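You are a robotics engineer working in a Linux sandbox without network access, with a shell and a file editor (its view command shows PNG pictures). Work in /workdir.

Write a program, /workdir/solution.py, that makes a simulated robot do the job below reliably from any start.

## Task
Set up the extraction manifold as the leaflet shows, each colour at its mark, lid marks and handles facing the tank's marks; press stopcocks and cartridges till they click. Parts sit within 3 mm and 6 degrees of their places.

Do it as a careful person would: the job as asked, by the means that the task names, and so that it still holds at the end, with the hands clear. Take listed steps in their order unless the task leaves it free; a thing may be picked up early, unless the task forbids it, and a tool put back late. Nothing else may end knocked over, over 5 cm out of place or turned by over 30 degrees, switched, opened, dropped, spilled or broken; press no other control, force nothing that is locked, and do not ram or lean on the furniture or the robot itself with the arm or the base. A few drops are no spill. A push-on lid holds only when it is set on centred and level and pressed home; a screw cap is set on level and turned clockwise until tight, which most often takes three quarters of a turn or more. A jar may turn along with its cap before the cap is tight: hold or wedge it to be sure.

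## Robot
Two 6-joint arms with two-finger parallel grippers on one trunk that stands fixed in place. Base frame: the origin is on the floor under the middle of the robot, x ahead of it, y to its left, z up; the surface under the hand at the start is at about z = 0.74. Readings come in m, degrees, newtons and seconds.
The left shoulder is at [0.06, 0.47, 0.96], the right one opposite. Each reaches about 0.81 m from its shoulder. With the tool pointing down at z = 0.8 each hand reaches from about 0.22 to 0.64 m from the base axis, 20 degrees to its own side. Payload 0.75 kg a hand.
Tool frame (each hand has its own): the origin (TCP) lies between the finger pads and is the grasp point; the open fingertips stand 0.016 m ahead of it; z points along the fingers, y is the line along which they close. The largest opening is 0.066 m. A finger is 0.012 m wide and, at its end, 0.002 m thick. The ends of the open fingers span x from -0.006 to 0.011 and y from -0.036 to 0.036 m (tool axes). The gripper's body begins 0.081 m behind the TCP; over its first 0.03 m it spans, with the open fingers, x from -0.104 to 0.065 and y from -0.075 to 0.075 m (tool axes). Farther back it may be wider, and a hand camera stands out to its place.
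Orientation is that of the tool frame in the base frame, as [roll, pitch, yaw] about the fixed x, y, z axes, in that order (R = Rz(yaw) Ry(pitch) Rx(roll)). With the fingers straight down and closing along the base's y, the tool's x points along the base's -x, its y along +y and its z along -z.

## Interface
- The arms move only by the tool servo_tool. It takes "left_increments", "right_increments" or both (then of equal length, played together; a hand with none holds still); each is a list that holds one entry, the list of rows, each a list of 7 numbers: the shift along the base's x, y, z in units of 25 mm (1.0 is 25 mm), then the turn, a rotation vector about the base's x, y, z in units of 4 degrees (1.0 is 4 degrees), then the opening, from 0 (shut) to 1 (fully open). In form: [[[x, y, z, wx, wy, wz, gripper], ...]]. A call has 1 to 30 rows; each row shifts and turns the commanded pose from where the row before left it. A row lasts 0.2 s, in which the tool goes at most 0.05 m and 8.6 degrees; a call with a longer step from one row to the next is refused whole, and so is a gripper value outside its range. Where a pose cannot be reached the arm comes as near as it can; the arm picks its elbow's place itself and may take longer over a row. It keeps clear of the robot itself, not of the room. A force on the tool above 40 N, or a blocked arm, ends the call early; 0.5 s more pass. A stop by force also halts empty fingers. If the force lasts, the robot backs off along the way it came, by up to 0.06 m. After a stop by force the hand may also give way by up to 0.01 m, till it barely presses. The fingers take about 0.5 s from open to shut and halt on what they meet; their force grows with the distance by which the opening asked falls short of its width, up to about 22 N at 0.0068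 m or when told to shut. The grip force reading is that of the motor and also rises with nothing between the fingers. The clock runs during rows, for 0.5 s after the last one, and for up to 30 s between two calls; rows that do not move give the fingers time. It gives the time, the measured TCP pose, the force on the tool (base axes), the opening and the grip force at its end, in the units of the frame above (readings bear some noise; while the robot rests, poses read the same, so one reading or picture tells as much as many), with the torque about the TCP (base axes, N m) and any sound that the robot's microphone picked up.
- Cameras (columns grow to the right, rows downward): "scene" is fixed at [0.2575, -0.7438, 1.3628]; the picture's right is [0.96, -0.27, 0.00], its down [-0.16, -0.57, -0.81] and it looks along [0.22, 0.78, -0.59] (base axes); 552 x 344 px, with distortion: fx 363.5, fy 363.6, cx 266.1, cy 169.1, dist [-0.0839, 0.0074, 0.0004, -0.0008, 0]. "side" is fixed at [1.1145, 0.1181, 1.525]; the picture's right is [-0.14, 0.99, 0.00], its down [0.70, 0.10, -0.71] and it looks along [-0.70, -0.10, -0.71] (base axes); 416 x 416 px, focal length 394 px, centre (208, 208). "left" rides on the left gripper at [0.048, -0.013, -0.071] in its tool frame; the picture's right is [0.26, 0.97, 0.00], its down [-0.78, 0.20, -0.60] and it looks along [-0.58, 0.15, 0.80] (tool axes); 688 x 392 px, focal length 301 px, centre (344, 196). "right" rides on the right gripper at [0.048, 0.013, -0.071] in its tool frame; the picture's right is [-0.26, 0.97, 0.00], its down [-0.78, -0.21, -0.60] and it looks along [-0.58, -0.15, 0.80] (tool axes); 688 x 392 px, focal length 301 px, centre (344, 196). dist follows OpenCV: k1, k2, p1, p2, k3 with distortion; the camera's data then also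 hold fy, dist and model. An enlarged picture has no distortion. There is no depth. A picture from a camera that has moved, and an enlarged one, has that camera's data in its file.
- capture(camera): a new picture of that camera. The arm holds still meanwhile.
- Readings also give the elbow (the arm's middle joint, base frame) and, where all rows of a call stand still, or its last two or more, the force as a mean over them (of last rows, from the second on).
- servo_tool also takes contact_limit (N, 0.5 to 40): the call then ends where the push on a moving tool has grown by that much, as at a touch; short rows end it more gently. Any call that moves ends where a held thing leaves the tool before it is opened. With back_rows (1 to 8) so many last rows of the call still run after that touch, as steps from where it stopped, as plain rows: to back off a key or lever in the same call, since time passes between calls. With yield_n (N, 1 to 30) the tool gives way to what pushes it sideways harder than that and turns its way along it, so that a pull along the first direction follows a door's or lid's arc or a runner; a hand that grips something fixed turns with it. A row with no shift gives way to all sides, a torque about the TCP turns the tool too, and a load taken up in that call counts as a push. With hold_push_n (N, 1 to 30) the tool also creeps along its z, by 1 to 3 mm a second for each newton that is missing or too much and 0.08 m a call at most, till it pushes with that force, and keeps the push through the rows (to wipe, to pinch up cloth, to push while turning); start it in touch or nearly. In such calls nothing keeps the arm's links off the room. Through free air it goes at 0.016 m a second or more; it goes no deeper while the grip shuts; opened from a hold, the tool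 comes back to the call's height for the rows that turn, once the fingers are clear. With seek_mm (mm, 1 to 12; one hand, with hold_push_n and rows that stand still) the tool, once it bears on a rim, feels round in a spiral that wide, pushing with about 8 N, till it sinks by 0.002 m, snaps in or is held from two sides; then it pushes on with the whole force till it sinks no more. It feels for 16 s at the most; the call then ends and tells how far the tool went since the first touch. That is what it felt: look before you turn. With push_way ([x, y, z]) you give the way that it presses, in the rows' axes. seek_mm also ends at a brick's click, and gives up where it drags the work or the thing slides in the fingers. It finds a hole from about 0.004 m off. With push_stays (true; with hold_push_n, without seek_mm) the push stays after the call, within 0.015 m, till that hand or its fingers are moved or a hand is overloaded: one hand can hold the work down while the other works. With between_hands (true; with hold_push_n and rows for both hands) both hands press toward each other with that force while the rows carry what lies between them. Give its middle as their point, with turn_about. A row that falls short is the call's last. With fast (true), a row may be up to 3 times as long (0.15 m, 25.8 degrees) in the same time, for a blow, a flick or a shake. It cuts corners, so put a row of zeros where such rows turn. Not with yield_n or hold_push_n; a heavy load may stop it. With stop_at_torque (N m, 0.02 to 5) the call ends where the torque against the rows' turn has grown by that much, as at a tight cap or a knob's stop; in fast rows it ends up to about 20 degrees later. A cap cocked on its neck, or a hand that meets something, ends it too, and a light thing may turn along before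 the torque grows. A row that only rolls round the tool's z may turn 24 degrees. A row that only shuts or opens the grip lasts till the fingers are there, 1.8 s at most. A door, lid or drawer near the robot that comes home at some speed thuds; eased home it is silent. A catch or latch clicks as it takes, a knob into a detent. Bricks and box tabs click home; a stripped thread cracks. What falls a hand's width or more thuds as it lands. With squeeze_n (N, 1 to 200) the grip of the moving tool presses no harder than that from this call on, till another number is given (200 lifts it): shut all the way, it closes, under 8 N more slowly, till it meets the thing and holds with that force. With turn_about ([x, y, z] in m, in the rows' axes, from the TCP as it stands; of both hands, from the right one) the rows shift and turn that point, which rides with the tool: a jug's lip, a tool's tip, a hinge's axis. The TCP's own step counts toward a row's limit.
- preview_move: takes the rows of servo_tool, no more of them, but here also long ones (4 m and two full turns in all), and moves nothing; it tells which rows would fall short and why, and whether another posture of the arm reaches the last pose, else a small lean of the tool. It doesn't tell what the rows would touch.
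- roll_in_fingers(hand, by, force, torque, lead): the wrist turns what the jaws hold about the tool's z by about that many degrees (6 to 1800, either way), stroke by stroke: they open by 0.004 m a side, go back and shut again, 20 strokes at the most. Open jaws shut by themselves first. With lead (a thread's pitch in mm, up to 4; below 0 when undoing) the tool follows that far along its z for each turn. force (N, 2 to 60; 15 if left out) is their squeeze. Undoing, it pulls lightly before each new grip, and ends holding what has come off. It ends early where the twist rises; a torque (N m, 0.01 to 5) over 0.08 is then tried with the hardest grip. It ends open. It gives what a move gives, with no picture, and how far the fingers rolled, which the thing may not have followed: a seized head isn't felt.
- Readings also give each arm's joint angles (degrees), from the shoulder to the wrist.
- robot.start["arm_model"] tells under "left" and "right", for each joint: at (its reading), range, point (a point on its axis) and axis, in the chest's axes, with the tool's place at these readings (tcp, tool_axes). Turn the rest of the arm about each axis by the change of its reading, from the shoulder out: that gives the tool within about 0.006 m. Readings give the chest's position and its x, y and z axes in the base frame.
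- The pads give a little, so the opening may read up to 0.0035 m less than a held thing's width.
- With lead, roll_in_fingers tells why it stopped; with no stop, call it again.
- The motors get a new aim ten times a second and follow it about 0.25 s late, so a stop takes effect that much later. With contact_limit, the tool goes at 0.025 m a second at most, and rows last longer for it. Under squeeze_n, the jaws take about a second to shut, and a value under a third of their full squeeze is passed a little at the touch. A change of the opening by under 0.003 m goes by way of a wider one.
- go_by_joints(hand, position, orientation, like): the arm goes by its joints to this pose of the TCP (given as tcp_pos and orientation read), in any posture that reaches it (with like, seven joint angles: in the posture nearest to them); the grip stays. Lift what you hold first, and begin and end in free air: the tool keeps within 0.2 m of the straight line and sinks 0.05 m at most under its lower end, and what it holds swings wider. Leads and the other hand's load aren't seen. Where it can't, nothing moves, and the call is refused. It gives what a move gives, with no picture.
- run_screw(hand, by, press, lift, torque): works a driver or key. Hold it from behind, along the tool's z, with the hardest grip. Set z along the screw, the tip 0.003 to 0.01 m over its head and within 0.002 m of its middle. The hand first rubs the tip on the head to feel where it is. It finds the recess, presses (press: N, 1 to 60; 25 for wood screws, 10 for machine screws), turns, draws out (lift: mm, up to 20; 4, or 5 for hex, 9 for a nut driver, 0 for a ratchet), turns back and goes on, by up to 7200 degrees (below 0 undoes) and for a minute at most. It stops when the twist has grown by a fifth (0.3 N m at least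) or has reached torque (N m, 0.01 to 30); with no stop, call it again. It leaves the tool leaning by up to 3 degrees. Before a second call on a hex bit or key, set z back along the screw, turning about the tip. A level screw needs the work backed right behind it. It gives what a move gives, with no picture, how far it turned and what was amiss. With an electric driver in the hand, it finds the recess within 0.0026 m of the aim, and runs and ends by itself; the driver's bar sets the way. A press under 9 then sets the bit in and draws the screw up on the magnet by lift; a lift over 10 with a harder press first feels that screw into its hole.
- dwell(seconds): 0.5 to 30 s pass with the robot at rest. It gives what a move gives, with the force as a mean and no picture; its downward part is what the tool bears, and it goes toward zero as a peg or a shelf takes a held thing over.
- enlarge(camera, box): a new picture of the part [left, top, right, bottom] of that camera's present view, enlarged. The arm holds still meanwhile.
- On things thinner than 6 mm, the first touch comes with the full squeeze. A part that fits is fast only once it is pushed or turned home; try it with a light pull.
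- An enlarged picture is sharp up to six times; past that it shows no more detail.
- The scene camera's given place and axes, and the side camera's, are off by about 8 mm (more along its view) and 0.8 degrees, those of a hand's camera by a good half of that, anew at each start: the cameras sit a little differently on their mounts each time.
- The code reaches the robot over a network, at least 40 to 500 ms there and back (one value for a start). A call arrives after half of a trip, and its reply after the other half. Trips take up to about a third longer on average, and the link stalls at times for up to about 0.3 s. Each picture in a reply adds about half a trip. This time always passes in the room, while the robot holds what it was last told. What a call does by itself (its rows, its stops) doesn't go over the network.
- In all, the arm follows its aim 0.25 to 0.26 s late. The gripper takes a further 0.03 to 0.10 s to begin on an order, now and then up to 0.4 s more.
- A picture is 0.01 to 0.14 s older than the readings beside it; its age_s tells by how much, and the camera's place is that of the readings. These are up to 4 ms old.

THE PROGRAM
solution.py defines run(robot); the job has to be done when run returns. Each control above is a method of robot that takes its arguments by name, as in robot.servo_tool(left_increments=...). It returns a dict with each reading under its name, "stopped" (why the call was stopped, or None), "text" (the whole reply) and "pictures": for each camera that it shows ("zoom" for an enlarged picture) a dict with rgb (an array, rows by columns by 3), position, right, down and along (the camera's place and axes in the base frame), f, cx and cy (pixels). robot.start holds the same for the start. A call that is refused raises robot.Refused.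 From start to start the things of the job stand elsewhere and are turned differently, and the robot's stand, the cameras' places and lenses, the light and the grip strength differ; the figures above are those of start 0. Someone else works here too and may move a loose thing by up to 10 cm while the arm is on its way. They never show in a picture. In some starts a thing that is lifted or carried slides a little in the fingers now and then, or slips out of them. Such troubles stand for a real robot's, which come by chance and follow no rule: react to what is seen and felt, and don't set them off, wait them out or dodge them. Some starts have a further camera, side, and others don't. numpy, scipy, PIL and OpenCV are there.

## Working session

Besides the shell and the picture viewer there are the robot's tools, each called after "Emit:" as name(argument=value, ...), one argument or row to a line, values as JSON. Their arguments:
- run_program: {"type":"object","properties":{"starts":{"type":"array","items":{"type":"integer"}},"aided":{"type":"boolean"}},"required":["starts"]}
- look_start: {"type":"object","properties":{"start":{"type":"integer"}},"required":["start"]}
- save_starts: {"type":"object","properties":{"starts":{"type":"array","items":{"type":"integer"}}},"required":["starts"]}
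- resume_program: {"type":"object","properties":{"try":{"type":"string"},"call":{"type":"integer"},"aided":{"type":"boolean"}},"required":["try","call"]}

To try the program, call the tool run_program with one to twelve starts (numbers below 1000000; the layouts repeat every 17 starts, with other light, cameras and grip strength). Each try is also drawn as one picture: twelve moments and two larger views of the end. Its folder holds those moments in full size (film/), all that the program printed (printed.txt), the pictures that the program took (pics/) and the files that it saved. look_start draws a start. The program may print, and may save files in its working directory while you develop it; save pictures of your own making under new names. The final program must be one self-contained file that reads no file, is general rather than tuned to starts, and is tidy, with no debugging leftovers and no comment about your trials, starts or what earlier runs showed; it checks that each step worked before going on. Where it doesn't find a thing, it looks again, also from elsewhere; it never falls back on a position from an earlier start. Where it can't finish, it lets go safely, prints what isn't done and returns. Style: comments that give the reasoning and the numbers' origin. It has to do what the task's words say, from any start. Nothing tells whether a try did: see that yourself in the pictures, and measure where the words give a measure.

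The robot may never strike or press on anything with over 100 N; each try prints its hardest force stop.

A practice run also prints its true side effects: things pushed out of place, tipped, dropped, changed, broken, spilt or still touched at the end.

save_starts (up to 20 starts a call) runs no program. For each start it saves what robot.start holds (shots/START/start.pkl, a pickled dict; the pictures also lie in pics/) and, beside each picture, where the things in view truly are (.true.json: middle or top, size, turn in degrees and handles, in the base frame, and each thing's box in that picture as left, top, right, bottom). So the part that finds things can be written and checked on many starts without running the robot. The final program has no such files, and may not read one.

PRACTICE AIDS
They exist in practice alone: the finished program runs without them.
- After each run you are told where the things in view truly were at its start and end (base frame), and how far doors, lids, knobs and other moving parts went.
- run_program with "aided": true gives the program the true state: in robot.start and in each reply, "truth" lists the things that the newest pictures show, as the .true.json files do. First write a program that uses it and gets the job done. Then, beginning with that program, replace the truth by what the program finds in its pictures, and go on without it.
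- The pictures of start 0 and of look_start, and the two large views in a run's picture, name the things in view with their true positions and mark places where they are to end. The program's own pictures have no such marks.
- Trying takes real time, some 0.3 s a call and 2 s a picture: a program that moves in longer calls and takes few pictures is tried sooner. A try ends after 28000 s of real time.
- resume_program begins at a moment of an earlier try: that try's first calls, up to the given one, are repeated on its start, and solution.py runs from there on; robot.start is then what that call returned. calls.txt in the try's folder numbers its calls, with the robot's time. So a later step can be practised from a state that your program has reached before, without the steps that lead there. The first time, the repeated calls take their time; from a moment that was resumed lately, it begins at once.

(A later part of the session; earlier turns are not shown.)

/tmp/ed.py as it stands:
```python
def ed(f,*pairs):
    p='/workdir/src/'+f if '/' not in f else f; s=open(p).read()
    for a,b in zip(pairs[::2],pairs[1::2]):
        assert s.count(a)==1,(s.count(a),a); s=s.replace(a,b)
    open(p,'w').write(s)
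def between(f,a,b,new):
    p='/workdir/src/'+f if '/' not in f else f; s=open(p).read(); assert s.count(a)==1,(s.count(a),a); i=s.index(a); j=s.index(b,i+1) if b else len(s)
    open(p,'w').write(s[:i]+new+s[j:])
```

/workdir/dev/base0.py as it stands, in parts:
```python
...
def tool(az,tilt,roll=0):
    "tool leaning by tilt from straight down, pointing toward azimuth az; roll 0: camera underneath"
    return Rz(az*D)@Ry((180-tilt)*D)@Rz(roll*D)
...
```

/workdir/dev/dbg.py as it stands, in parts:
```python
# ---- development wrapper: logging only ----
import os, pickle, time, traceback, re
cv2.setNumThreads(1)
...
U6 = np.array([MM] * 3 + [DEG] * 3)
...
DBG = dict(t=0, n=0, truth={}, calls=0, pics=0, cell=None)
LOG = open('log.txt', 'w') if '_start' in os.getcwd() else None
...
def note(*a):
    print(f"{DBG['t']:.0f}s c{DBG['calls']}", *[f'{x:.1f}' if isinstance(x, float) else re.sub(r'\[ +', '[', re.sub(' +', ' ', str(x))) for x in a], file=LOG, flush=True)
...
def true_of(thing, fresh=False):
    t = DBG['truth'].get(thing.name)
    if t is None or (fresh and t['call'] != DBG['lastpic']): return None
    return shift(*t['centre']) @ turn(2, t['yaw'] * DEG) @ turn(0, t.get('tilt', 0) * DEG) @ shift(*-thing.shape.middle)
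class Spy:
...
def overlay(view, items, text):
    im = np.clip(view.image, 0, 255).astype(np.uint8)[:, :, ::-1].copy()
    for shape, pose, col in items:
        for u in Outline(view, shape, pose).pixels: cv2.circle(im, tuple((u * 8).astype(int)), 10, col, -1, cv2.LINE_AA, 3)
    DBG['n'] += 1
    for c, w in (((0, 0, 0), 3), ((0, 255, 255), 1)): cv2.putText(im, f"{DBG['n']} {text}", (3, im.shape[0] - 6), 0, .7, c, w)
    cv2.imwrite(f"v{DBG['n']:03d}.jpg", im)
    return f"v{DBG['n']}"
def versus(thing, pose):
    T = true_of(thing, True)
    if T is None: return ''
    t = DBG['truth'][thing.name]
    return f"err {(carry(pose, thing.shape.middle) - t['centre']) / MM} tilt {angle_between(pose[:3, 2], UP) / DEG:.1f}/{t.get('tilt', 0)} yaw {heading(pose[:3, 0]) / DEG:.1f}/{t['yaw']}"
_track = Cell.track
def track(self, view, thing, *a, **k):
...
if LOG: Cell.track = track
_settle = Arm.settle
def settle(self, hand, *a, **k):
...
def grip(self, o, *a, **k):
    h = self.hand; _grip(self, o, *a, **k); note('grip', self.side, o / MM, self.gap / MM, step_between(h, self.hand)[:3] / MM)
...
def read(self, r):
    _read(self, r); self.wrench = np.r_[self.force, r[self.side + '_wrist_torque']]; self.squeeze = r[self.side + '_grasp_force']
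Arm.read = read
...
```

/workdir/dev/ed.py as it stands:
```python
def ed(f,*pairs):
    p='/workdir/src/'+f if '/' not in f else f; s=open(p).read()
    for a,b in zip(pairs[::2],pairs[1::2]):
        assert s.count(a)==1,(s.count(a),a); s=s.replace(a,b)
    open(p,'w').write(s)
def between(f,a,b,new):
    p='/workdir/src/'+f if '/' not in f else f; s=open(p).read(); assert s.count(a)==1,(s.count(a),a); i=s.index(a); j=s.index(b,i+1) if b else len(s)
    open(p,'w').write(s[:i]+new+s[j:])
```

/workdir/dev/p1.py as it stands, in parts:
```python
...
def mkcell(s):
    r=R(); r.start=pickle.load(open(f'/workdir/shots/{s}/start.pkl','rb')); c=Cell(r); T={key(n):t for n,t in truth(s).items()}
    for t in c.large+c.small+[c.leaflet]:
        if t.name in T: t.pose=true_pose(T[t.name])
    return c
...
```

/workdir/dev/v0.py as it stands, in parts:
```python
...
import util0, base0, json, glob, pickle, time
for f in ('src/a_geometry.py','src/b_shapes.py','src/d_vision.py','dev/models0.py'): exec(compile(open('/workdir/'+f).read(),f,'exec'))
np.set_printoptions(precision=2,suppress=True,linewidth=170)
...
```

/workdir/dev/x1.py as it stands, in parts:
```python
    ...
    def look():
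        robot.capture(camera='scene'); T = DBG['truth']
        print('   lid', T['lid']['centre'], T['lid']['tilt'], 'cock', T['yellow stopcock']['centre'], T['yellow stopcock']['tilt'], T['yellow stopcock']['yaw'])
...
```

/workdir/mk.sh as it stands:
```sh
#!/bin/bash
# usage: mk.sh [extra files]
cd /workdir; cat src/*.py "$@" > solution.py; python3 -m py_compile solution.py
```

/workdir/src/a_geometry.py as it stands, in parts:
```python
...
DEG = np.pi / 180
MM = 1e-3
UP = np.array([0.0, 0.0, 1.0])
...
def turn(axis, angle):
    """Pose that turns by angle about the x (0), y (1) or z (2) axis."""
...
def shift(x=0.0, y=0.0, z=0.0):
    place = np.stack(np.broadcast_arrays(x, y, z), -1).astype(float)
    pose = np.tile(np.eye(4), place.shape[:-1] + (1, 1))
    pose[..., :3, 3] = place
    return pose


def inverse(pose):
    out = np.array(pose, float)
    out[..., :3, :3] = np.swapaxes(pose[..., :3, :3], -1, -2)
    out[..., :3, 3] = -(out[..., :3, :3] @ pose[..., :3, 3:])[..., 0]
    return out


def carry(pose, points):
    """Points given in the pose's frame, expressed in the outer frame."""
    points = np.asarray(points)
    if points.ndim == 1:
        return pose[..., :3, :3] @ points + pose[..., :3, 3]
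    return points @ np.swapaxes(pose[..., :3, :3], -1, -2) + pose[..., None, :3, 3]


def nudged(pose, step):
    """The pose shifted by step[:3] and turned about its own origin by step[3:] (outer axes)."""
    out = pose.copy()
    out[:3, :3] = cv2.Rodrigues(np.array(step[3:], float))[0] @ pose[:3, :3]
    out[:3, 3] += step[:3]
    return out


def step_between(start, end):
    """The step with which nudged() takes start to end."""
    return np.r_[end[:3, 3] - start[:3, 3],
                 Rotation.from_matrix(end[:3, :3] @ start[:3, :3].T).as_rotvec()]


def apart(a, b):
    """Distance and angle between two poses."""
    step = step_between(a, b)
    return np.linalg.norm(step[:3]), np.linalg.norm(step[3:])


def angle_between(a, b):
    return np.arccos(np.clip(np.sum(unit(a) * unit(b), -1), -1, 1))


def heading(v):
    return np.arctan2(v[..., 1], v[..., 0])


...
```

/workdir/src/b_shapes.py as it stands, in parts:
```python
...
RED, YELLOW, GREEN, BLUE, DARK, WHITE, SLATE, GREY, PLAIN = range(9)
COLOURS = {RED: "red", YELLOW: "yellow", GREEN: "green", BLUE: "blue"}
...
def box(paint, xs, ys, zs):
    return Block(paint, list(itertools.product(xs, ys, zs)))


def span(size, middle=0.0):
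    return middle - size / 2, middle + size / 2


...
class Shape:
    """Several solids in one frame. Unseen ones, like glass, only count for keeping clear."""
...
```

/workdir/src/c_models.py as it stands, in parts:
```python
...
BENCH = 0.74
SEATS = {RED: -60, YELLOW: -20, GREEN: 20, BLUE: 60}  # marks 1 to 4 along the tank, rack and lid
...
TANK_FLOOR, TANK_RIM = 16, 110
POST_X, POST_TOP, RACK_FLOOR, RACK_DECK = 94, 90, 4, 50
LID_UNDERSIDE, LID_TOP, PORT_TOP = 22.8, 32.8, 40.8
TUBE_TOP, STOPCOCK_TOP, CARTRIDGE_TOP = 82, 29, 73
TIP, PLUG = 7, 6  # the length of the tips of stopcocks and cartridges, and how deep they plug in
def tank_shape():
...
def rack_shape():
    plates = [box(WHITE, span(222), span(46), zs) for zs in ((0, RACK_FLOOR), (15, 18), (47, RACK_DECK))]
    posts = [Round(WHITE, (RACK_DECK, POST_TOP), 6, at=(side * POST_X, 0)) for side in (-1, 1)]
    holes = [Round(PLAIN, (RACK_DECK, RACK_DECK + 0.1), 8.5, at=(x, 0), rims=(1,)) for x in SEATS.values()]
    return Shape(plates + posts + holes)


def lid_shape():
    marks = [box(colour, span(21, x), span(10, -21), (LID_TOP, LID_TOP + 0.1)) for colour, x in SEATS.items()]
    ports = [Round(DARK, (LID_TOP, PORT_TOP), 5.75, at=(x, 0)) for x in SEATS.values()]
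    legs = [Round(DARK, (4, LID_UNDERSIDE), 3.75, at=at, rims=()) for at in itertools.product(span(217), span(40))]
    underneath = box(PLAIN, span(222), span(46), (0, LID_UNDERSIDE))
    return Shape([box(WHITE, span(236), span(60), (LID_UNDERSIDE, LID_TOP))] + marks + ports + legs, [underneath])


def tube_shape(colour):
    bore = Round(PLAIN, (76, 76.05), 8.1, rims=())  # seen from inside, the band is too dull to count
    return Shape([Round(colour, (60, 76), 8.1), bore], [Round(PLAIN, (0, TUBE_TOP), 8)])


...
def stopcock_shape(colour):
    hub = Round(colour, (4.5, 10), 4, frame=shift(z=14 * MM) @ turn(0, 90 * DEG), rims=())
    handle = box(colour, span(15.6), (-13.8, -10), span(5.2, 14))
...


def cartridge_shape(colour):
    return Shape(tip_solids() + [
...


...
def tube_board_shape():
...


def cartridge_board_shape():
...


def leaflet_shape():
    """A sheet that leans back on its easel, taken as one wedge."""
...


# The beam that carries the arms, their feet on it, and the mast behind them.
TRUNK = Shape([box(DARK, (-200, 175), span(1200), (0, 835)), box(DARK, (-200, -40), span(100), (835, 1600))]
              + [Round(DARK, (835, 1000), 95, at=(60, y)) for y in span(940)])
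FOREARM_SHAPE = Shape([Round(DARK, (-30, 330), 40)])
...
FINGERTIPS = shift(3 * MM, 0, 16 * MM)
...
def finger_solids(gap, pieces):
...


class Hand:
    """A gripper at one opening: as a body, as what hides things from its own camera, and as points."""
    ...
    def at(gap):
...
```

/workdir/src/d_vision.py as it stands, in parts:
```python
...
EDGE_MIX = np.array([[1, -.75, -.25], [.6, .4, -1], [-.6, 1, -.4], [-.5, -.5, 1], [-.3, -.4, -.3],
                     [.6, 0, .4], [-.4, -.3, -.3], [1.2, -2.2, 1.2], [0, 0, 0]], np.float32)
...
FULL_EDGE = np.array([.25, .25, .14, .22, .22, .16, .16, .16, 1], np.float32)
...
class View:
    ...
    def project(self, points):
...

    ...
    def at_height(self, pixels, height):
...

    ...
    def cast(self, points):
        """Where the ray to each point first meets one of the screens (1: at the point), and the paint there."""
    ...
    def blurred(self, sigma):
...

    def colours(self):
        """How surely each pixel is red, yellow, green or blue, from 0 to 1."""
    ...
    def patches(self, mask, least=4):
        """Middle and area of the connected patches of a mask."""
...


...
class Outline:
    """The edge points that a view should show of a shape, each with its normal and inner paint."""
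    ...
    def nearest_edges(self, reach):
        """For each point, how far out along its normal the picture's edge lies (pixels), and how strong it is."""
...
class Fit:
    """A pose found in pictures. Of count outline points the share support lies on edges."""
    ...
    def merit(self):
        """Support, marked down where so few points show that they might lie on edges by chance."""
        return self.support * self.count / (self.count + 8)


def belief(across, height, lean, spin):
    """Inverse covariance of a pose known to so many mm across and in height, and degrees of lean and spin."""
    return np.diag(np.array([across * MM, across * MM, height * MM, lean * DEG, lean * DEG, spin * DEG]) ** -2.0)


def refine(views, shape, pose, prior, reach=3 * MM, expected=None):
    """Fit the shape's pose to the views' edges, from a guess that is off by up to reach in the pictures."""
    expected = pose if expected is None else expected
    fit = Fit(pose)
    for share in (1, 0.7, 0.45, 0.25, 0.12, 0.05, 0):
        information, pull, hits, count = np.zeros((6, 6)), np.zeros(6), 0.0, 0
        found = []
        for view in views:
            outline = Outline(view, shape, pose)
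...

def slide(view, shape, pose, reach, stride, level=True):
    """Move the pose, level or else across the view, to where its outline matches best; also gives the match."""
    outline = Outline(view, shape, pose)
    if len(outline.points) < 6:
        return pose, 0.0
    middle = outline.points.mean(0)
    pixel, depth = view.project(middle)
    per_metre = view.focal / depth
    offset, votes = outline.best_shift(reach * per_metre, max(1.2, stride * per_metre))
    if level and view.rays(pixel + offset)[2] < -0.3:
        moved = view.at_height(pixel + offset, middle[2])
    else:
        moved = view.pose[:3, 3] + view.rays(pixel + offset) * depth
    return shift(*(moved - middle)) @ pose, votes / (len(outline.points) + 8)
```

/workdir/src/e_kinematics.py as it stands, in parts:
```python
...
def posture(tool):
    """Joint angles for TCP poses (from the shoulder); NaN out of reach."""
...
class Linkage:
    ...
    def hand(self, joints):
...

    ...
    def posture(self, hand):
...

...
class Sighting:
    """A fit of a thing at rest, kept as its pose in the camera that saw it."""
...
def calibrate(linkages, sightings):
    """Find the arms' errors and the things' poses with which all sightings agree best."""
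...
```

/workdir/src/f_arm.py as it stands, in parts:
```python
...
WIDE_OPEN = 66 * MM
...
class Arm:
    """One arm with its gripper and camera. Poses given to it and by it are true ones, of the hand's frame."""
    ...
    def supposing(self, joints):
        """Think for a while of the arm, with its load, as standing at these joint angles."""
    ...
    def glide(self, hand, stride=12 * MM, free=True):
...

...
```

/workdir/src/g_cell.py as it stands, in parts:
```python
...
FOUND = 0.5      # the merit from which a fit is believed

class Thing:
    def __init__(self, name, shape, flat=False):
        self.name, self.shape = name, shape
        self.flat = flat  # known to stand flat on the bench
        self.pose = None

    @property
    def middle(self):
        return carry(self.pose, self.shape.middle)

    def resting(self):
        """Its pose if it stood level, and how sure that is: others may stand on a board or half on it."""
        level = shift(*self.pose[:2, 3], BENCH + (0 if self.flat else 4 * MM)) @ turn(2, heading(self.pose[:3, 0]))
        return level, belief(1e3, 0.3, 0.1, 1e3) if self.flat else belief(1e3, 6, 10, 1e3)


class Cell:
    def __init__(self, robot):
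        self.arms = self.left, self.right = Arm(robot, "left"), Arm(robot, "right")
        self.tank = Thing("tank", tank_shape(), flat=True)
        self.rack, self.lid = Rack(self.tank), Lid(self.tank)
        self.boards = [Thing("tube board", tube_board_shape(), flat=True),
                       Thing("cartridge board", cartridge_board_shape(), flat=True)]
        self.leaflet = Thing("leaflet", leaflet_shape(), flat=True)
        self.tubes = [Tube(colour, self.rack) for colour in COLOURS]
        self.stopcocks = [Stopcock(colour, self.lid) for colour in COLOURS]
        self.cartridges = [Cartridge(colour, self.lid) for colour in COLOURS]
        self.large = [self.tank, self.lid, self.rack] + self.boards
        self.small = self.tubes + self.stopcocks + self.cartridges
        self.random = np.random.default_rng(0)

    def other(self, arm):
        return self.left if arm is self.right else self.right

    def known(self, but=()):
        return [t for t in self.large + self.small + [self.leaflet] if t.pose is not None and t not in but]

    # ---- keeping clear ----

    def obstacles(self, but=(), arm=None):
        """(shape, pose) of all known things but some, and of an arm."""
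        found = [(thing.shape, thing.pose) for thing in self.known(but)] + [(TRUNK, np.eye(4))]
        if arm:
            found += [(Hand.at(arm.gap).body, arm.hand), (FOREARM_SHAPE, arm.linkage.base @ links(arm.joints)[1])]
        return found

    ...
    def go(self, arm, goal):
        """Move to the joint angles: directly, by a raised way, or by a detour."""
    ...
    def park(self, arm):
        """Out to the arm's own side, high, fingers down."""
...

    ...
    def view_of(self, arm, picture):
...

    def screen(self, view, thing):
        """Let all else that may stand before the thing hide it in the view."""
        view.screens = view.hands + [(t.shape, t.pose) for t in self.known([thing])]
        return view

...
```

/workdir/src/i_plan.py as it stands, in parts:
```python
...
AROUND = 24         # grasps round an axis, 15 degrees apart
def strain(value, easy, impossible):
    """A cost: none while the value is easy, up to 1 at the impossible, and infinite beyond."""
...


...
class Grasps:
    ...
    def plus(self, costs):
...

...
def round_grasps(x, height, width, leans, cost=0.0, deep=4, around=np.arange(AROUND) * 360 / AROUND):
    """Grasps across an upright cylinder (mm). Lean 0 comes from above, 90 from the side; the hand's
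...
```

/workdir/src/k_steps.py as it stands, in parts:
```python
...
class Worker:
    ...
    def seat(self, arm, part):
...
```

```bash
cd /workdir/dev && python3 - <<'E'
from ed import *
between('g_cell.py','class Thing:','    # ---- keeping clear','''class Thing:
    def __init__(self, name, shape, plate=None, flat=False):
        self.name, self.shape = name, shape
        self.plate = plate  # the level oblong by which a large thing is first spotted
        self.flat = flat    # known to stand flat on the bench
        self.pose = None
        self.lost = True    # not seen yet, or no longer seen at that pose
        self.seated = False

    @property
    def middle(self):
        return carry(self.pose, self.shape.middle)

    @property
    def corners(self):
        return carry(self.pose, self.shape.corners)

    @property
    def prior(self):
        """How well its pose, when no hand holds it, is known before a new look."""
        return belief(15, 2, 0.2, 6) if self.flat or (self.seated and self.plate) else belief(10, 3, 6, 8)

    def resting(self):
        """Its pose if it stood level, and how sure that is: others may stand on a board or half on it."""
        level = shift(*self.pose[:2, 3], BENCH + (0 if self.flat else 4 * MM)) @ turn(2, heading(self.pose[:3, 0]))
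        return level, belief(1e3, 0.3, 0.1, 1e3) if self.flat else belief(1e3, 6, 10, 1e3)


class Cell:
    def __init__(self, robot):
        self.arms = self.left, self.right = Arm(robot, "left"), Arm(robot, "right")
        self.tank = Tank()
        self.rack, self.lid = Rack(self.tank), Lid(self.tank)
        self.boards = [Thing(name, shape, shape.solids[0], flat=True) for name, shape in
                       (("tube board", tube_board_shape()), ("cartridge board", cartridge_board_shape()))]
        self.leaflet = Thing("leaflet", leaflet_shape(), LEAFLET_FOOT, flat=True)
        self.tubes = [Tube(colour, self.rack) for colour in COLOURS]
        self.stopcocks = [Stopcock(colour, self.lid) for colour in COLOURS]
        self.cartridges = [Cartridge(colour, self.lid) for colour in COLOURS]
        self.large = [self.tank, self.lid, self.rack] + self.boards + [self.leaflet]
        self.small = self.tubes + self.stopcocks + self.cartridges
        self.random = np.random.default_rng(0)

    def other(self, arm):
        return self.left if arm is self.right else self.right

    def holder(self, thing):
        return next((arm for arm in self.arms if arm.load is thing), None)

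    def known(self, but=()):
        return [thing for thing in self.large + self.small if thing.pose is not None and thing not in but]

    def manifold(self):
        return [self.tank] + [part for part in self.known() if part.seated]

    def place(self, thing, pose):
        """Note a new pose of the thing; what is assembled with it goes along."""
        if thing.pose is not None and thing in self.manifold():
            change = pose @ inverse(thing.pose)
            for other in self.manifold():
                other.pose = change @ other.pose
        thing.pose, thing.lost = pose, False
        arm = self.holder(thing)
        if arm:
            arm.in_hand = inverse(arm.hand) @ pose

''')
between('g_cell.py','    def screen(self, view, thing)',None,'''    def screen(self, view, thing=None):
        """Let all else that may stand before the thing hide it in the view."""
        view.screens = view.hands + [(t.shape, t.pose) for t in self.known([thing]) if not t.lost]
        return view

    def fit(self, view, thing, reach, prior=None):
        """Fit the thing in the view, within reach of where it is thought to be."""
        self.screen(view, thing)
        prior = thing.prior if prior is None else prior
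        guesses = [thing.pose]
        if reach > 3 * MM:
            guesses.append(slide(view, thing.shape, thing.pose, reach, max(1 * MM, reach / 20), level=False)[0])
        fit = max((refine(view, thing.shape, guess, prior, 3 * MM, thing.pose) for guess in guesses),
                  key=lambda f: f.merit)
        return refine(view, thing.shape, fit.pose, prior, 1.5 * MM, thing.pose)


''')
between('d_vision.py','def refine(views','def slide','''def refine(view, shape, pose, prior, reach=3 * MM, expected=None):
    """Fit the shape's pose to the view's edges, from a guess that is off by up to reach across the view."""
    expected = pose if expected is None else expected
    for share in (1, 0.7, 0.45, 0.25, 0.12, 0.05, 0):
        outline = Outline(view, shape, pose)
        if len(outline.points) < 6:
            return Fit(pose)
        per_metre = view.focal / np.median(outline.depth)
        # Rounded corners and facets put real edges some 0.1 mm off the plain solids' edges.
        noise = np.hypot(0.4, 0.1 * MM * per_metre)
        window = max(4 * noise, 2.0, share * reach * per_metre)
        offsets, strength = outline.nearest_edges(window)
        rates, scale, step = outline.rates(pose[:3, 3]), window / 4, np.zeros(6)
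        pull = prior @ step_between(pose, expected)
        for slack in (2.5, 1.5, 1.2):  # edges far from the others' verdict lose their say
            weight = strength / scale ** 2 / (1 + ((offsets - rates @ step) / (slack * scale)) ** 2) ** 2
            information = rates.T @ (rates * weight[:, None])
            step = np.linalg.solve(information + prior, rates.T @ (weight * offsets) + pull)
        pose = nudged(pose, step)
    return Fit(pose, np.mean(strength * (np.abs(offsets) < 2.6 * noise)), len(offsets), information)


''')
ed('c_models.py','''

# The beam that carries''','''

LEAFLET_FOOT = box(WHITE, span(420), (-96, -56), (0, 1))  # the sheet's lowest strip, as if it lay flat

# The beam that carries''')
E
cat > /workdir/src/h_find.py <<'E'
# ------------------------------------------------------------------------------------------
# Finding things anywhere on the bench.
# ------------------------------------------------------------------------------------------

# From where the right hand looks round, and the left one mirrored: the fingertips' place, then
# the heading, lean and roll of the tool. They are high enough to clear all that stands on the
# bench, show it from all sides, and turn the wrist many ways, which the calibration needs.
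STATIONS = [((0.26, -0.36, 1.15), 0, 0, 0), ((0.27, -0.10, 1.12), 10, 5, 0), ((0.40, -0.25, 1.05), 15, 30, 0),
            ((0.50, -0.15, 1.08), -80, -10, 0), ((0.42, -0.02, 1.06), 50, 50, 130), ((0.48, -0.16, 1.08), 90, 12, 0),
            ((0.57, -0.28, 1.07), 150, -12, 0), ((0.45, -0.47, 1.12), 90, -5, 0)]
WORKPLACE = np.array([[0.18, -0.65], [0.85, 0.65]])  # the part of the bench within the arms' reach
MAT_COLOUR = np.array([0.78, 1, 0.90])               # of the bench's mat, where white comes out white
SPOTTED = 0.6                                        # the merit from which a fit is believed without a lead


def in_workplace(points):
    return ((points[..., :2] > WORKPLACE[0]) & (points[..., :2] < WORKPLACE[1])).all(-1)


def white_balance(pictures):
    """Gains that give the mat, which fills much of the pictures, its true colour."""
    rgb = np.concatenate([picture["rgb"][::4, ::4].reshape(-1, 3) for picture in pictures]).astype(float)
    rgb = rgb[(rgb[:, 1] > 70) & (rgb[:, 1] < 240)]
    tints, mat = rgb / rgb[:, 1:2], MAT_COLOUR
    for width in (0.14, 0.1, 0.06):
        alike = tints[np.abs(tints - mat).max(1) < width]
        mat = np.median(alike, 0) if len(alike) > 500 else mat
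    return MAT_COLOUR / mat


def plate_guesses(view, plate, count):
    """Level poses of a thing at which the four sides of its plate lie best on edges, each with its score."""
    mesh, size = 4 * MM, 340  # a map of the bench, drawn once for every heading
    middle, sides = plate.corners.mean(0), np.round(np.ptp(plate.corners, axis=0)[:2] / mesh).astype(int)
    image = view.blurred(0.8)
    layers = np.dstack([image @ EDGE_MIX[plate.paint], (image.mean(2) + 12) * FULL_EDGE[plate.paint]])
    corners = np.float32([[-1, -1], [1, -1], [1, 1], [-1, 1]]) * 10 + size // 2
    guesses = []
    for angle in np.arange(0, 180, 3) * DEG:
        frame = shift(*WORKPLACE.mean(0), BENCH + 4 * MM) @ turn(2, angle) @ shift(*[-(size // 2) * mesh] * 2)
        local = carry(inverse(view.pose) @ frame, np.c_[corners * mesh, [plate.corners[:, 2].max()] * 4])
        warp = cv2.getPerspectiveTransform(corners, np.float32(view.centre + view.focal * local[:, :2] / local[:, 2:]))
        mix, full = cv2.split(cv2.warpPerspective(layers, warp, (size, size), borderValue=(0, 1e5),
                                                  flags=cv2.INTER_LINEAR | cv2.WARP_INVERSE_MAP))
        score = np.zeros_like(mix)
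        for axis, across, along in ((1, *sides), (0, *sides[::-1])):
            rise = (np.roll(mix, -1, axis) - np.roll(mix, 1, axis)) / cv2.dilate(full, None)
            for sign in (1, -1):
                edges = cv2.dilate(np.clip(sign * rise, 0, 1), None)
                sums = cv2.blur(edges, (1, along) if axis else (along, 1)) * np.float32(along)
                score += np.roll(sums, sign * (across // 2), axis)
        _, best, _, (column, row) = cv2.minMaxLoc(cv2.blur(score, (3, 3)))
        guesses.append((best / 2 / sides.sum(), frame @ shift(column * mesh, row * mesh)))
    kept = []
    for score, pose in sorted(guesses, key=lambda guess: -guess[0]):
        if len(kept) < count and not any(np.less(apart(pose, other), (0.02, 14 * DEG)).all() for _, other in kept):
            kept.append((score, pose))
    return [(score, pose @ turn(2, half) @ shift(*-middle[:2])) for score, pose in kept for half in (0, np.pi)]


class Finder:
    def __init__(self, cell):
        self.cell = cell

    @staticmethod
    def stations(arm):
        m = arm.mirror
        return [posture(inverse(arm.linkage.shoulder) @ shift(x, m * y, z) @ turn(2, m * way * DEG)
                        @ turn(1, (180 - lean) * DEG) @ turn(2, m * roll * DEG) @ inverse(FINGERTIPS))
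                for (x, y, z), way, lean, roll in STATIONS]

    def find_fingers(self, arm):
        """See where the fingertips are in the hand's camera, which sits a little differently each time."""
        arm.grip(30 * MM)
        fingers, prior = Shape(finger_solids(arm.gap, 1)), belief(5, 8, 0.3, 0.3)
        view = self.cell.view(arm, carry(arm.hand, fingers.corners[fingers.corners[:, 2] == 0]), 9 * MM)
        view.pose, view.screens = arm.linkage.lens, []
        pose = slide(view, fingers, np.eye(4), 12 * MM, 0.5 * MM, level=False)[0]
        fit = refine(view, fingers, refine(view, fingers, pose, prior, 2 * MM).pose, prior, 1 * MM, np.eye(4))
        if fit.merit > FOUND:
            arm.linkage.lens = inverse(fit.pose) @ view.pose
        arm.opening = WIDE_OPEN
        return fit.merit > FOUND

    def look_round(self, arm):
        """Visit all stations; gives the joint angles and the picture at each."""
        shots, fingers_found = [], False
        for joints in self.stations(arm):
            self.cell.go(arm, joints)
            picture = arm.picture()
            shots.append((arm, arm.joints, picture))
            fingers_found = fingers_found or self.find_fingers(arm)
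        self.cell.park(arm)
        arm.gains = white_balance([picture for _, _, picture in shots])
        return shots

    def survey(self):
        """Find the large things, calibrate the arms on them, and then find the small ones."""
        cell = self.cell
        for arm in cell.arms:
            arm.glide(shift(z=max(1.06 - arm.hand[2, 3], 0.01)) @ arm.hand, 25 * MM)
            cell.park(arm)
        self.calibrate_on([shot for arm in cell.arms for shot in self.look_round(arm)])
        self.search(cell.large + cell.small)

    def calibrate_on(self, shots):
        cell = self.cell
        # At first the cameras point some degrees off, and the pictures disagree by up to 50 mm.
        for slack, prior in ((50 * MM, belief(15, 15, 3, 3)), (15 * MM, belief(8, 6, 2, 2)), (6 * MM, belief(4, 4, 1, 1))):
            views = []
            for arm, joints, picture in shots:
                with arm.supposing(joints):
                    views.append(cell.view_of(arm, picture))
            for thing in cell.large:
                if thing.lost:
                    self.spot_large(views, thing, belief(15, 15, 4, 6))
            sightings = []
            for thing, view in itertools.product(cell.known([cell.leaflet]), views):
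                fit = cell.fit(view, thing, slack, prior)
                if fit.merit > FOUND and fit.count > 50:
                    sightings.append(Sighting(view.arm.linkage, view.joints, view.pose, thing, fit))
            calibrate([arm.linkage for arm in cell.arms], sightings)
            for thing in cell.large:
                thing.lost = not any(sighting.thing is thing for sighting in sightings)
        self.spot_large(views, cell.leaflet, cell.leaflet.prior)

    def spot_large(self, views, thing, prior):
        guesses = [(score, pose, view) for view in views for score, pose in plate_guesses(view, thing.plate, 4)]
        best = Fit(None)
        for _, pose, view in sorted(guesses, key=lambda guess: -guess[0])[:24]:
            self.cell.screen(view, thing)
            pose = refine(view, thing.shape, pose, belief(15, 10, 6, 6), 9 * MM).pose
            level = shift(*pose[:2, 3], BENCH) @ turn(2, heading(pose[:3, 0]))
            fit = refine(view, thing.shape, pose, prior, 4 * MM, level if thing.flat else pose)
            if fit.merit > SPOTTED and fit.evidence > max(best.evidence, 8):
                best = fit
        if best.count:
            self.cell.place(thing, best.pose)

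    def specks(self, view):
        """Places of the small bright or coloured patches in the view that no known thing explains."""
        whiteness = view.blurred(0.8).min(2)
        ground = cv2.morphologyEx(whiteness, cv2.MORPH_OPEN, np.ones((25, 25), np.uint8))
        masks = {WHITE: whiteness > 1.15 * ground + 15, **{c: view.colours()[..., c] > 0.5 for c in COLOURS}}
        found = [(area * (1 if paint == WHITE else 10), point) for paint, mask in masks.items()
                 for _, area, point in self.unexplained(view, mask, paint, 40 if paint == WHITE else 8)]
        return [point for _, point in sorted(found, key=lambda speck: -speck[0])]

    def unexplained(self, view, mask, paint, least):
        """Pixel, area (mm2) and the point behind it, for each patch where that paint isn't expected."""
        self.cell.screen(view)
        eye = view.pose[:3, 3]
        for pixel, count in zip(*view.patches(mask)):
            point = view.at_height(pixel, BENCH)
            around = point + 5 * MM * np.array(list(itertools.product((0, -1, 1), repeat=2))) @ view.pose[:3, :2].T
            hits, paints = view.cast(around)
            point = eye + (point - eye) * min(hits[0], 1)
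            area = count * (view.project(point)[1] / view.focal / MM) ** 2
            leaflet = self.cell.leaflet
            printed = not leaflet.lost and Cell.room(point[None], 0, [(leaflet.shape, leaflet.pose)], False) < 1 * MM
            if least < area < 3000 and in_workplace(point) and hits[0] > 0.4 and paint not in paints and not printed:
                yield pixel, area, point

    def spot_small(self, view):
        """Try all lost parts, in all the ways they may lie, on each patch of their colour."""
        cell = self.cell
        for colour in COLOURS:
            for pixel, _, behind in self.unexplained(view, view.colours()[..., colour] > 0.5, colour, 3):
                grounds = [BENCH + 4 * MM] + [behind[2]] * bool(behind[2] > BENCH + 40 * MM)
                fits = [(self.try_rests(view, part, pixel, ground), part)
                        for part in cell.small if part.lost and part.colour == colour for ground in grounds]
                fit, part = max(fits, key=lambda pair: pair[0].evidence, default=(Fit(None), None))
                if fit.merit > part.clear if part else False:
                    cell.place(part, self.grounded(view, part, fit.pose))
                    cell.screen(view)

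    @staticmethod
    def try_rests(view, part, pixel, ground):
        tries = []
        for rest in part.rests:
            tint = carry(rest, part.tint)
            pose = shift(*view.at_height(pixel, ground + tint[2]) - tint) @ rest
            tries.append(slide(view, part.shape, pose, 9 * MM, 1.3 * MM))
        fits = [refine(view, part.shape, pose, belief(10, 5, 12, 15), 4 * MM)
                for pose, _ in sorted(tries, key=lambda pair: -pair[1])[:8]]
        best = max(fits, key=lambda fit: fit.evidence)
        return refine(view, part.shape, best.pose, belief(10, 5, 12, 15), 2 * MM)

    def grounded(self, view, part, pose):
        """One picture tells depth poorly: move the part along the line of sight onto what is under it."""
        corners, eye = carry(pose, part.shape.corners), view.pose[:3, 3]
        lowest = corners[corners[:, 2].argmin()]
        ground = BENCH
        for thing in self.cell.known(self.cell.small + [self.cell.leaflet]):
            top = carry(thing.pose, thing.plate.corners)[:, 2].max()
            if (np.abs(carry(inverse(thing.pose), lowest))[:2] < thing.plate.corners.max(0)[:2]).all():
                ground = max(ground, top if top < lowest[2] + 15 * MM else 0)
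        if abs(ground - lowest[2]) > 15 * MM:
            return pose
        return shift(*(eye - lowest) * (ground - lowest[2]) / (eye[2] - lowest[2])) @ pose

    def scan(self, arm):
        """From where the arm stands, see whether the large things are still in place, and look for lost things."""
        cell = self.cell
        view = cell.view(arm)
        for thing in cell.large:
            if thing.seated or cell.holder(thing):
                continue
            if not thing.lost and thing is not cell.leaflet:
                fit = cell.fit(view, thing, 8 * MM)
                thing.lost = fit.count > 70 and fit.merit < 0.25
            if thing.lost:
                self.spot_large([view], thing, thing.prior)
        enlarged = []
        for point in self.specks(view) if any(part.lost for part in cell.small) else ():
            new = all(np.linalg.norm(point - other) > 25 * MM for other in enlarged)
            if new and len(enlarged) < 10 and any(part.lost for part in cell.small):
                enlarged.append(point)
                self.spot_small(cell.view(arm, point[None], 55 * MM))

    def search(self, things):
        """Look from one station after another, with each free hand, till these things are all found."""
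        cell = self.cell
        free = [arm for arm in cell.arms[::-1] if not arm.load]
        tour = [(arm, None) for arm in free] + [(arm, joints) for arm in free for joints in self.stations(arm)]
        for arm, joints in tour:
            if not any(thing.lost for thing in things):
                break
            if joints is not None:
                cell.park(cell.other(arm))
                arm.opening = WIDE_OPEN
                cell.go(arm, joints)
            self.scan(arm)


E
python3 - <<'E'
from ed import *
ed('d_vision.py','''        return self.support * self.count / (self.count + 8)
''','''        return self.support * self.count / (self.count + 8)

    @property
    def evidence(self):
        """How many more points lie on edges than the four in ten that clutter may give."""
        return (self.support - 0.4) * self.count
''')
E
cat > /workdir/src/j_parts.py <<'E'
# ------------------------------------------------------------------------------------------
# The parts: where each belongs, how it may lie about, and how it may be held.
# ------------------------------------------------------------------------------------------

class Part(Thing):
    """A thing to be set into its base. Heights are counted up from its seat there, in mm as given."""
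    light = False   # may go from hand to hand
    round = False   # any turn about its axis will do
    plugs = False   # is pressed till it clicks
    spare = 5 * MM  # how far the open fingers stand off it
    lift = 40 * MM  # raises it clear of where it was
    spins = (0,)    # the turns (degrees) in which it sits right
    drops = (0,)    # heights from which it may be let slide down, where the fingers cannot follow

    def __init__(self, name, shape, grasps, base=None, seat=(0, 0), catches=(0,), hover=45, **more):
        """catches: the heights at which some edge of it must pass a rim; hover: where it is clear of all."""
        super().__init__(name, shape, **more)
        self.base, self.catches, self.hover = base, np.array(catches) * MM, hover * MM
        spins = np.arange(AROUND) * 360 / AROUND if self.round else self.spins
        drop, spin = [v.ravel() for v in np.meshgrid(self.drops, spins, indexing="ij")]
        self.seat = shift(seat[0] * MM, 0, seat[1] * MM)
        self.seats = shift(z=drop * MM) @ self.seat @ turn(2, spin * DEG)
        self.seat_costs = (drop / 14) ** 2
        self.foot = shape.corners[shape.corners[:, 2] < 1 * MM]
        room = np.zeros(len(grasps.costs))
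        for width in np.unique(grasps.widths):
            some = grasps.widths == width
            points = carry(grasps.poses[some], Hand.at(width + 3 * MM).points[::2])
            room[some] = Cell.room(points, 0, [(shape, np.eye(4))], bench=False, most=1 * MM)
        self.grasps = grasps.plus(np.where(room < 0.5 * MM, np.inf, 0))  # only the pads may touch it

    def opening(self, width):
        return min(width + 2 * self.spare, WIDE_OPEN)

    def seating(self, grasps):
        """What it costs to seat it with these grasps, apart from reach and room."""
        return strain(angle_between(grasps[..., :3, 2], -UP) / DEG, 0, 110)


class Tank(Part):
    lift = 0.0

    def __init__(self):
        shape, grasps = tank_shape(), round_grasps(0, TANK_RIM - 12, 60, range(0, 70, 10), around=(0, 180))
        super().__init__("tank", shape, grasps, plate=shape.solids[0], flat=True)


class Rack(Part):
    spare, lift, spins, drops = 2.5 * MM, 100 * MM, (0, 180), (0, 6, 12, 18, 25)

    def __init__(self, tank):
        # By one post, closing along the rack: held across, it would swing down between the pads.
        grasps = [round_grasps(x, POST_TOP - 8, 12, range(0, 70, 10), abs(skew) / 60, around=(90 + skew, 270 + skew))
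                  for x in span(2 * POST_X) for skew in range(-20, 30, 10)]
        shape, rim = rack_shape(), TANK_RIM - TANK_FLOOR
        super().__init__("rack", shape, sum(grasps[1:], grasps[0]), tank, (0, TANK_FLOOR), (rim, rim - 15, rim - 47),
                         rim + 25, plate=shape.solids[2])


class Lid(Part):
    lift = 70 * MM

    def __init__(self, tank):
        shape, grasps = lid_shape(), round_grasps(0, LID_TOP - 3, 60, range(0, 70, 10), around=(0, 180))
        for x in (-20, 20):
            grasps += round_grasps(x, PORT_TOP - 3, 11.5, range(0, 70, 10), 1.0, deep=1)
        super().__init__("lid", shape, grasps, tank, (0, TANK_RIM - LID_UNDERSIDE), (19,), plate=shape.solids[0])


class SmallPart(Part):
    light = True
    lying = ()  # the tilts and rolls (degrees) in which it comes to rest, and in how many headings to try each

    def __init__(self, kind, colour, shape, grasps, base, height, catches, hover=45):
        super().__init__(f"{COLOURS[colour]} {kind}", shape, grasps, base, (SEATS[colour], height), catches, hover)
        self.colour = colour
        self.tint = [solid for solid in shape.solids if solid.paint == colour][-1].corners.mean(0)
        rests = [turn(2, 2 * np.pi * k / count) @ turn(0, tilt * DEG) @ turn(2, roll * DEG)
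                 for tilt, roll, count in self.lying for k in range(count)]
        self.rests = [shift(z=-carry(rest, shape.corners)[:, 2].min()) @ rest for rest in rests]


class Tube(SmallPart):
    round, spare, lift, drops = True, 3.5 * MM, 90 * MM, (0, 6, 12, 18, 25, 32)
    lying = (0, 0, 1), (90, 0, 18)
    clear = 0.4

    def __init__(self, colour, rack):
        grasps = round_grasps(0, 75, 16, range(0, 100, 10)) + round_grasps(0, 50, 16, range(45, 130, 15))
        super().__init__("tube", colour, tube_shape(colour), grasps, rack, RACK_FLOOR,
                         (RACK_DECK - RACK_FLOOR, 18 - RACK_FLOOR), hover=115)


class Stopcock(SmallPart):
    plugs = True
    lying = (124, 0, 18), (41, 0, 18), (90, 90, 18), (90, -90, 18), (90, 180, 12), (180, 0, 12), (0, 0, 12)
    clear = 0.5

    def __init__(self, colour, lid):
        grasps = round_grasps(0, 26, 12, range(0, 130, 15)) + round_grasps(0, 11, 13, range(60, 190, 15))
        super().__init__("stopcock", colour, stopcock_shape(colour), grasps, lid, PORT_TOP - PLUG, (PLUG,))


class Cartridge(SmallPart):
    round = plugs = True
    lying = (88, 0, 48), (0, 0, 1), (180, 0, 1)
    clear = 0.5

    def __init__(self, colour, lid):
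        grasps = round_grasps(0, 22, 16, range(45, 140, 15)) + round_grasps(0, 52, 16, range(45, 140, 15), 0.5)
        super().__init__("cartridge", colour, cartridge_shape(colour), grasps, lid,
                         PORT_TOP + STOPCOCK_TOP - 2 * PLUG, (PLUG,))


E
python3 - <<'E'
from ed import *
between('/workdir/dev/dbg.py','_track = Cell.track','_settle = Arm.settle','''def keep(cell, view, thing, **more):
    pickle.dump(dict(rgb=cv2.imencode('.png', view.rgb)[1], f=view.focal, c=view.centre + .5, pose=view.pose, gains=view.gains, name=thing.name, before=thing.pose, side=view.arm.side,
                     things={t.name: t.pose for t in cell.known() if not t.lost}, hands=[(x.gap, x.hand) for x in (view.arm, cell.other(view.arm))], truth=dict(DBG['truth']), **more), open(f"v{DBG['n']:03d}.pkl", 'wb'))
_fit = Cell.fit
def fit_(self, view, thing, *a, **k):
    f = _fit(self, view, thing, *a, **k)
    if sys._getframe(1).f_code.co_name in ('calibrate_on', 'scan'): return f
    n = overlay(view, [(thing.shape, f.pose, (255, 0, 255))], f'{thing.name} {f.merit:.2f}')
    note(n, view.arm.side[0], thing.name, f'm{f.merit:.2f} n{f.count}', step_between(thing.pose, f.pose) / U6, versus(thing, f.pose))
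    keep(self, view, thing, fit=f.pose, args=a, kw=k)
    return f
if LOG: Cell.fit = fit_
_rests = Finder.try_rests
def rests_(self, view, part, pixel, ground):
    f = _rests(view, part, pixel, ground)
    if f.merit > .3:
        n = overlay(view, [(part.shape, f.pose, (255, 0, 255))], f'{part.name} {f.merit:.2f}'); keep(self.cell, view, part, fit=f.pose, pixel=pixel, ground=ground)
        note(n, 'rests', part.name, f'm{f.merit:.2f} n{f.count}', versus(part, f.pose))
    return f
if LOG: Finder.try_rests = rests_
_place = Cell.place
def place_(self, thing, pose):
    if thing.lost: note('FOUND', thing.name, versus(thing, pose))
    _place(self, thing, pose)
if LOG: Cell.place = place_
_cal = Finder.calibrate_on
def cal_(self, shots):
    pickle.dump(dict(shots=[(a.side, q, p) for a, q, p in shots], arms={a.side: (a.linkage.lens, a.gains, a.joints) for a in self.cell.arms}, truth=dict(DBG['truth'])), open('shots.pkl', 'wb'))
    t = time.process_time(); _cal(self, shots); note('calibrated', time.process_time() - t, [a.linkage.errors[:6] / DEG for a in self.cell.arms])
if LOG: Finder.calibrate_on = cal_
''')
ed('/workdir/dev/dbg.py','import os,','import sys, os,',"T = true_of(thing, True)","T = true_of(thing)",'np.r_[self.force, r','np.r_[r[self.side + "_wrist_force"], r')
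E
cat > aid2.py <<'E'
def run(robot):
    robot = Spy(robot); t0 = time.time(); cell = Cell(robot)
    try: Finder(cell).survey()
    except Exception: note(traceback.format_exc()); print(traceback.format_exc()[-300:])
    for t in cell.large + cell.small: note('END', t.name, 'LOST' if t.lost else versus(t, t.pose))
    print([t.name for t in cell.large + cell.small if t.lost], DBG['t'], DBG['calls'], DBG['pics'], round(time.time() - t0), round(time.process_time()))
E
cd .. && ./mk.sh dev/dbg.py dev/aid2.py && cd dev && cat > t.py <<'E'
from p1 import *
c=mkcell(0); print(np.array(Finder.stations(c.right))/DEG)
E
python3 t.py
```

```text
[[ 28.45 -20.81  90.53  -0.   110.28  28.45]
 [ 62.1   14.35  56.29  -4.11 106.24  50.85]
 [ 38.97  -9.85 105.11 -13.9   57.7   28.59]
 [ 32.08    nan    nan    nan    nan    nan]
 [ 51.56  10.46  88.54  -2.32  31.03 133.  ]
 [ 32.55  36.17  29.23  10.61 107.79 -53.6 ]
 [ 24.53    nan    nan    nan    nan    nan]
 [  3.2    8.45  64.75  -5.22 107.02 -88.32]]
```

```bash
cd /workdir/dev && python3 - <<'E'
from ed import *
ed('h_find.py','((0.50, -0.15, 1.08), -80, -10, 0)','((0.47, -0.22, 1.06), -85, -10, 0)','((0.57, -0.28, 1.07), 150, -12, 0)','((0.50, -0.33, 1.06), 140, -5, 0)','(0.48, -0.16, 1.08)','(0.47, -0.17, 1.07)')
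E
python3 t.py; cd .. && ./mk.sh dev/dbg.py dev/aid2.py; head -c 300 solution.py
```

```text
[[  28.45  -20.81   90.53   -0.    110.28   28.45]
 [  62.1    14.35   56.29   -4.11  106.24   50.85]
 [  38.97   -9.85  105.11  -13.9    57.7    28.59]
 [  26.89   22.25   56.79    9.34   97.1   113.36]
 [  51.56   10.46   88.54   -2.32   31.03  133.  ]
 [  32.19   28.95   43.96   10.31  100.47  -55.35]
 [  19.99   19.08   61.18   -4.36   97.21 -120.65]
 [   3.2     8.45   64.75   -5.22  107.02  -88.32]]
import contextlib
import functools
import itertools

import cv2
import numpy as np
from scipy.linalg import block_diag
from scipy.spatial.transform import Rotation

DEG = np.pi / 180
MM = 1e-3
UP = np.array([0.0, 0.0, 1.0])


# ------------------------------------------------------------------------
```

Emit:
run_program(
  starts=[1],
  aided=true,
)

```text
start 1: the program ran to its end; ended at 219 s after 130 calls; force stops 0; side effects: none; picture: runs/013_start1/film.png
truly, at the start (base frame, m): glass manifold tank middle [0.475, -0.016, 0.795], turned -77.0 degrees; white tube rack middle [0.425, 0.3, 0.793], turned -90.0 degrees; manifold lid middle [0.507, 0.3, 0.768], turned -90.0 degrees; red collection tube middle [0.35, 0.274, 0.789], turned -90.0 degrees; yellow collection tube middle [0.35, 0.378, 0.789], turned -90.0 degrees; green collection tube middle [0.35, 0.222, 0.789], turned -90.0 degrees; blue collection tube middle [0.35, 0.326, 0.789], turned -90.0 degrees; red stopcock middle [0.298, -0.365, 0.75], turned -105.0 degrees; red extraction cartridge middle [0.55, -0.309, 0.749], turned 164.0 degrees; yellow stopcock middle [0.612, -0.103, 0.75], turned 145.0 degrees; yellow extraction cartridge middle [0.496, -0.404, 0.756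], turned -162.0 degrees; green stopcock middle [0.454, -0.275, 0.757], turned 96.0 degrees; green extraction cartridge middle [0.319, -0.084, 0.749], turned 146.0 degrees; blue stopcock middle [0.259, -0.334, 0.75], turned -126.0 degrees; blue extraction cartridge middle [0.339, 0.013, 0.749], turned -162.0 degrees; manifold tube board middle [0.425, 0.3, 0.756], turned -90.0 degrees
truly, at the end (base frame, m): glass manifold tank middle [0.475, -0.016, 0.795], turned -77.0 degrees; white tube rack middle [0.425, 0.3, 0.793], turned -90.0 degrees; manifold lid middle [0.507, 0.3, 0.768], turned -90.0 degrees; red collection tube middle [0.35, 0.274, 0.789], turned -90.0 degrees; yellow collection tube middle [0.35, 0.378, 0.789], turned -90.0 degrees; green collection tube middle [0.35, 0.222, 0.789], turned -90.0 degrees; blue collection tube middle [0.35, 0.326, 0.789], turned -90.0 degrees; red stopcock middle [0.298, -0.365, 0.75], turned -105.0 degrees; red extraction cartridge middle [0.55, -0.309, 0.749], turned 164.0 degrees; yellow stopcock middle [0.612, -0.103, 0.75], turned 145.0 degrees; yellow extraction cartridge middle [0.496, -0.404, 0.756], turned -162.0 degrees; green stopcock middle [0.454, -0.275, 0.757], turned 96.0 degrees; green extraction cartridge middle [0.319, -0.084, 0.749], turned 146.0 degrees; blue stopcock middle [0.259, -0.334, 0.75], turned -126.0 degrees; blue extraction cartridge middle [0.339, 0.013, 0.749], turned -162.0 degrees; manifold cartridge board middle [0.427, -0.315, 0.759], turned -95.0 degrees
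[] 217.9 130 97 431 125
```

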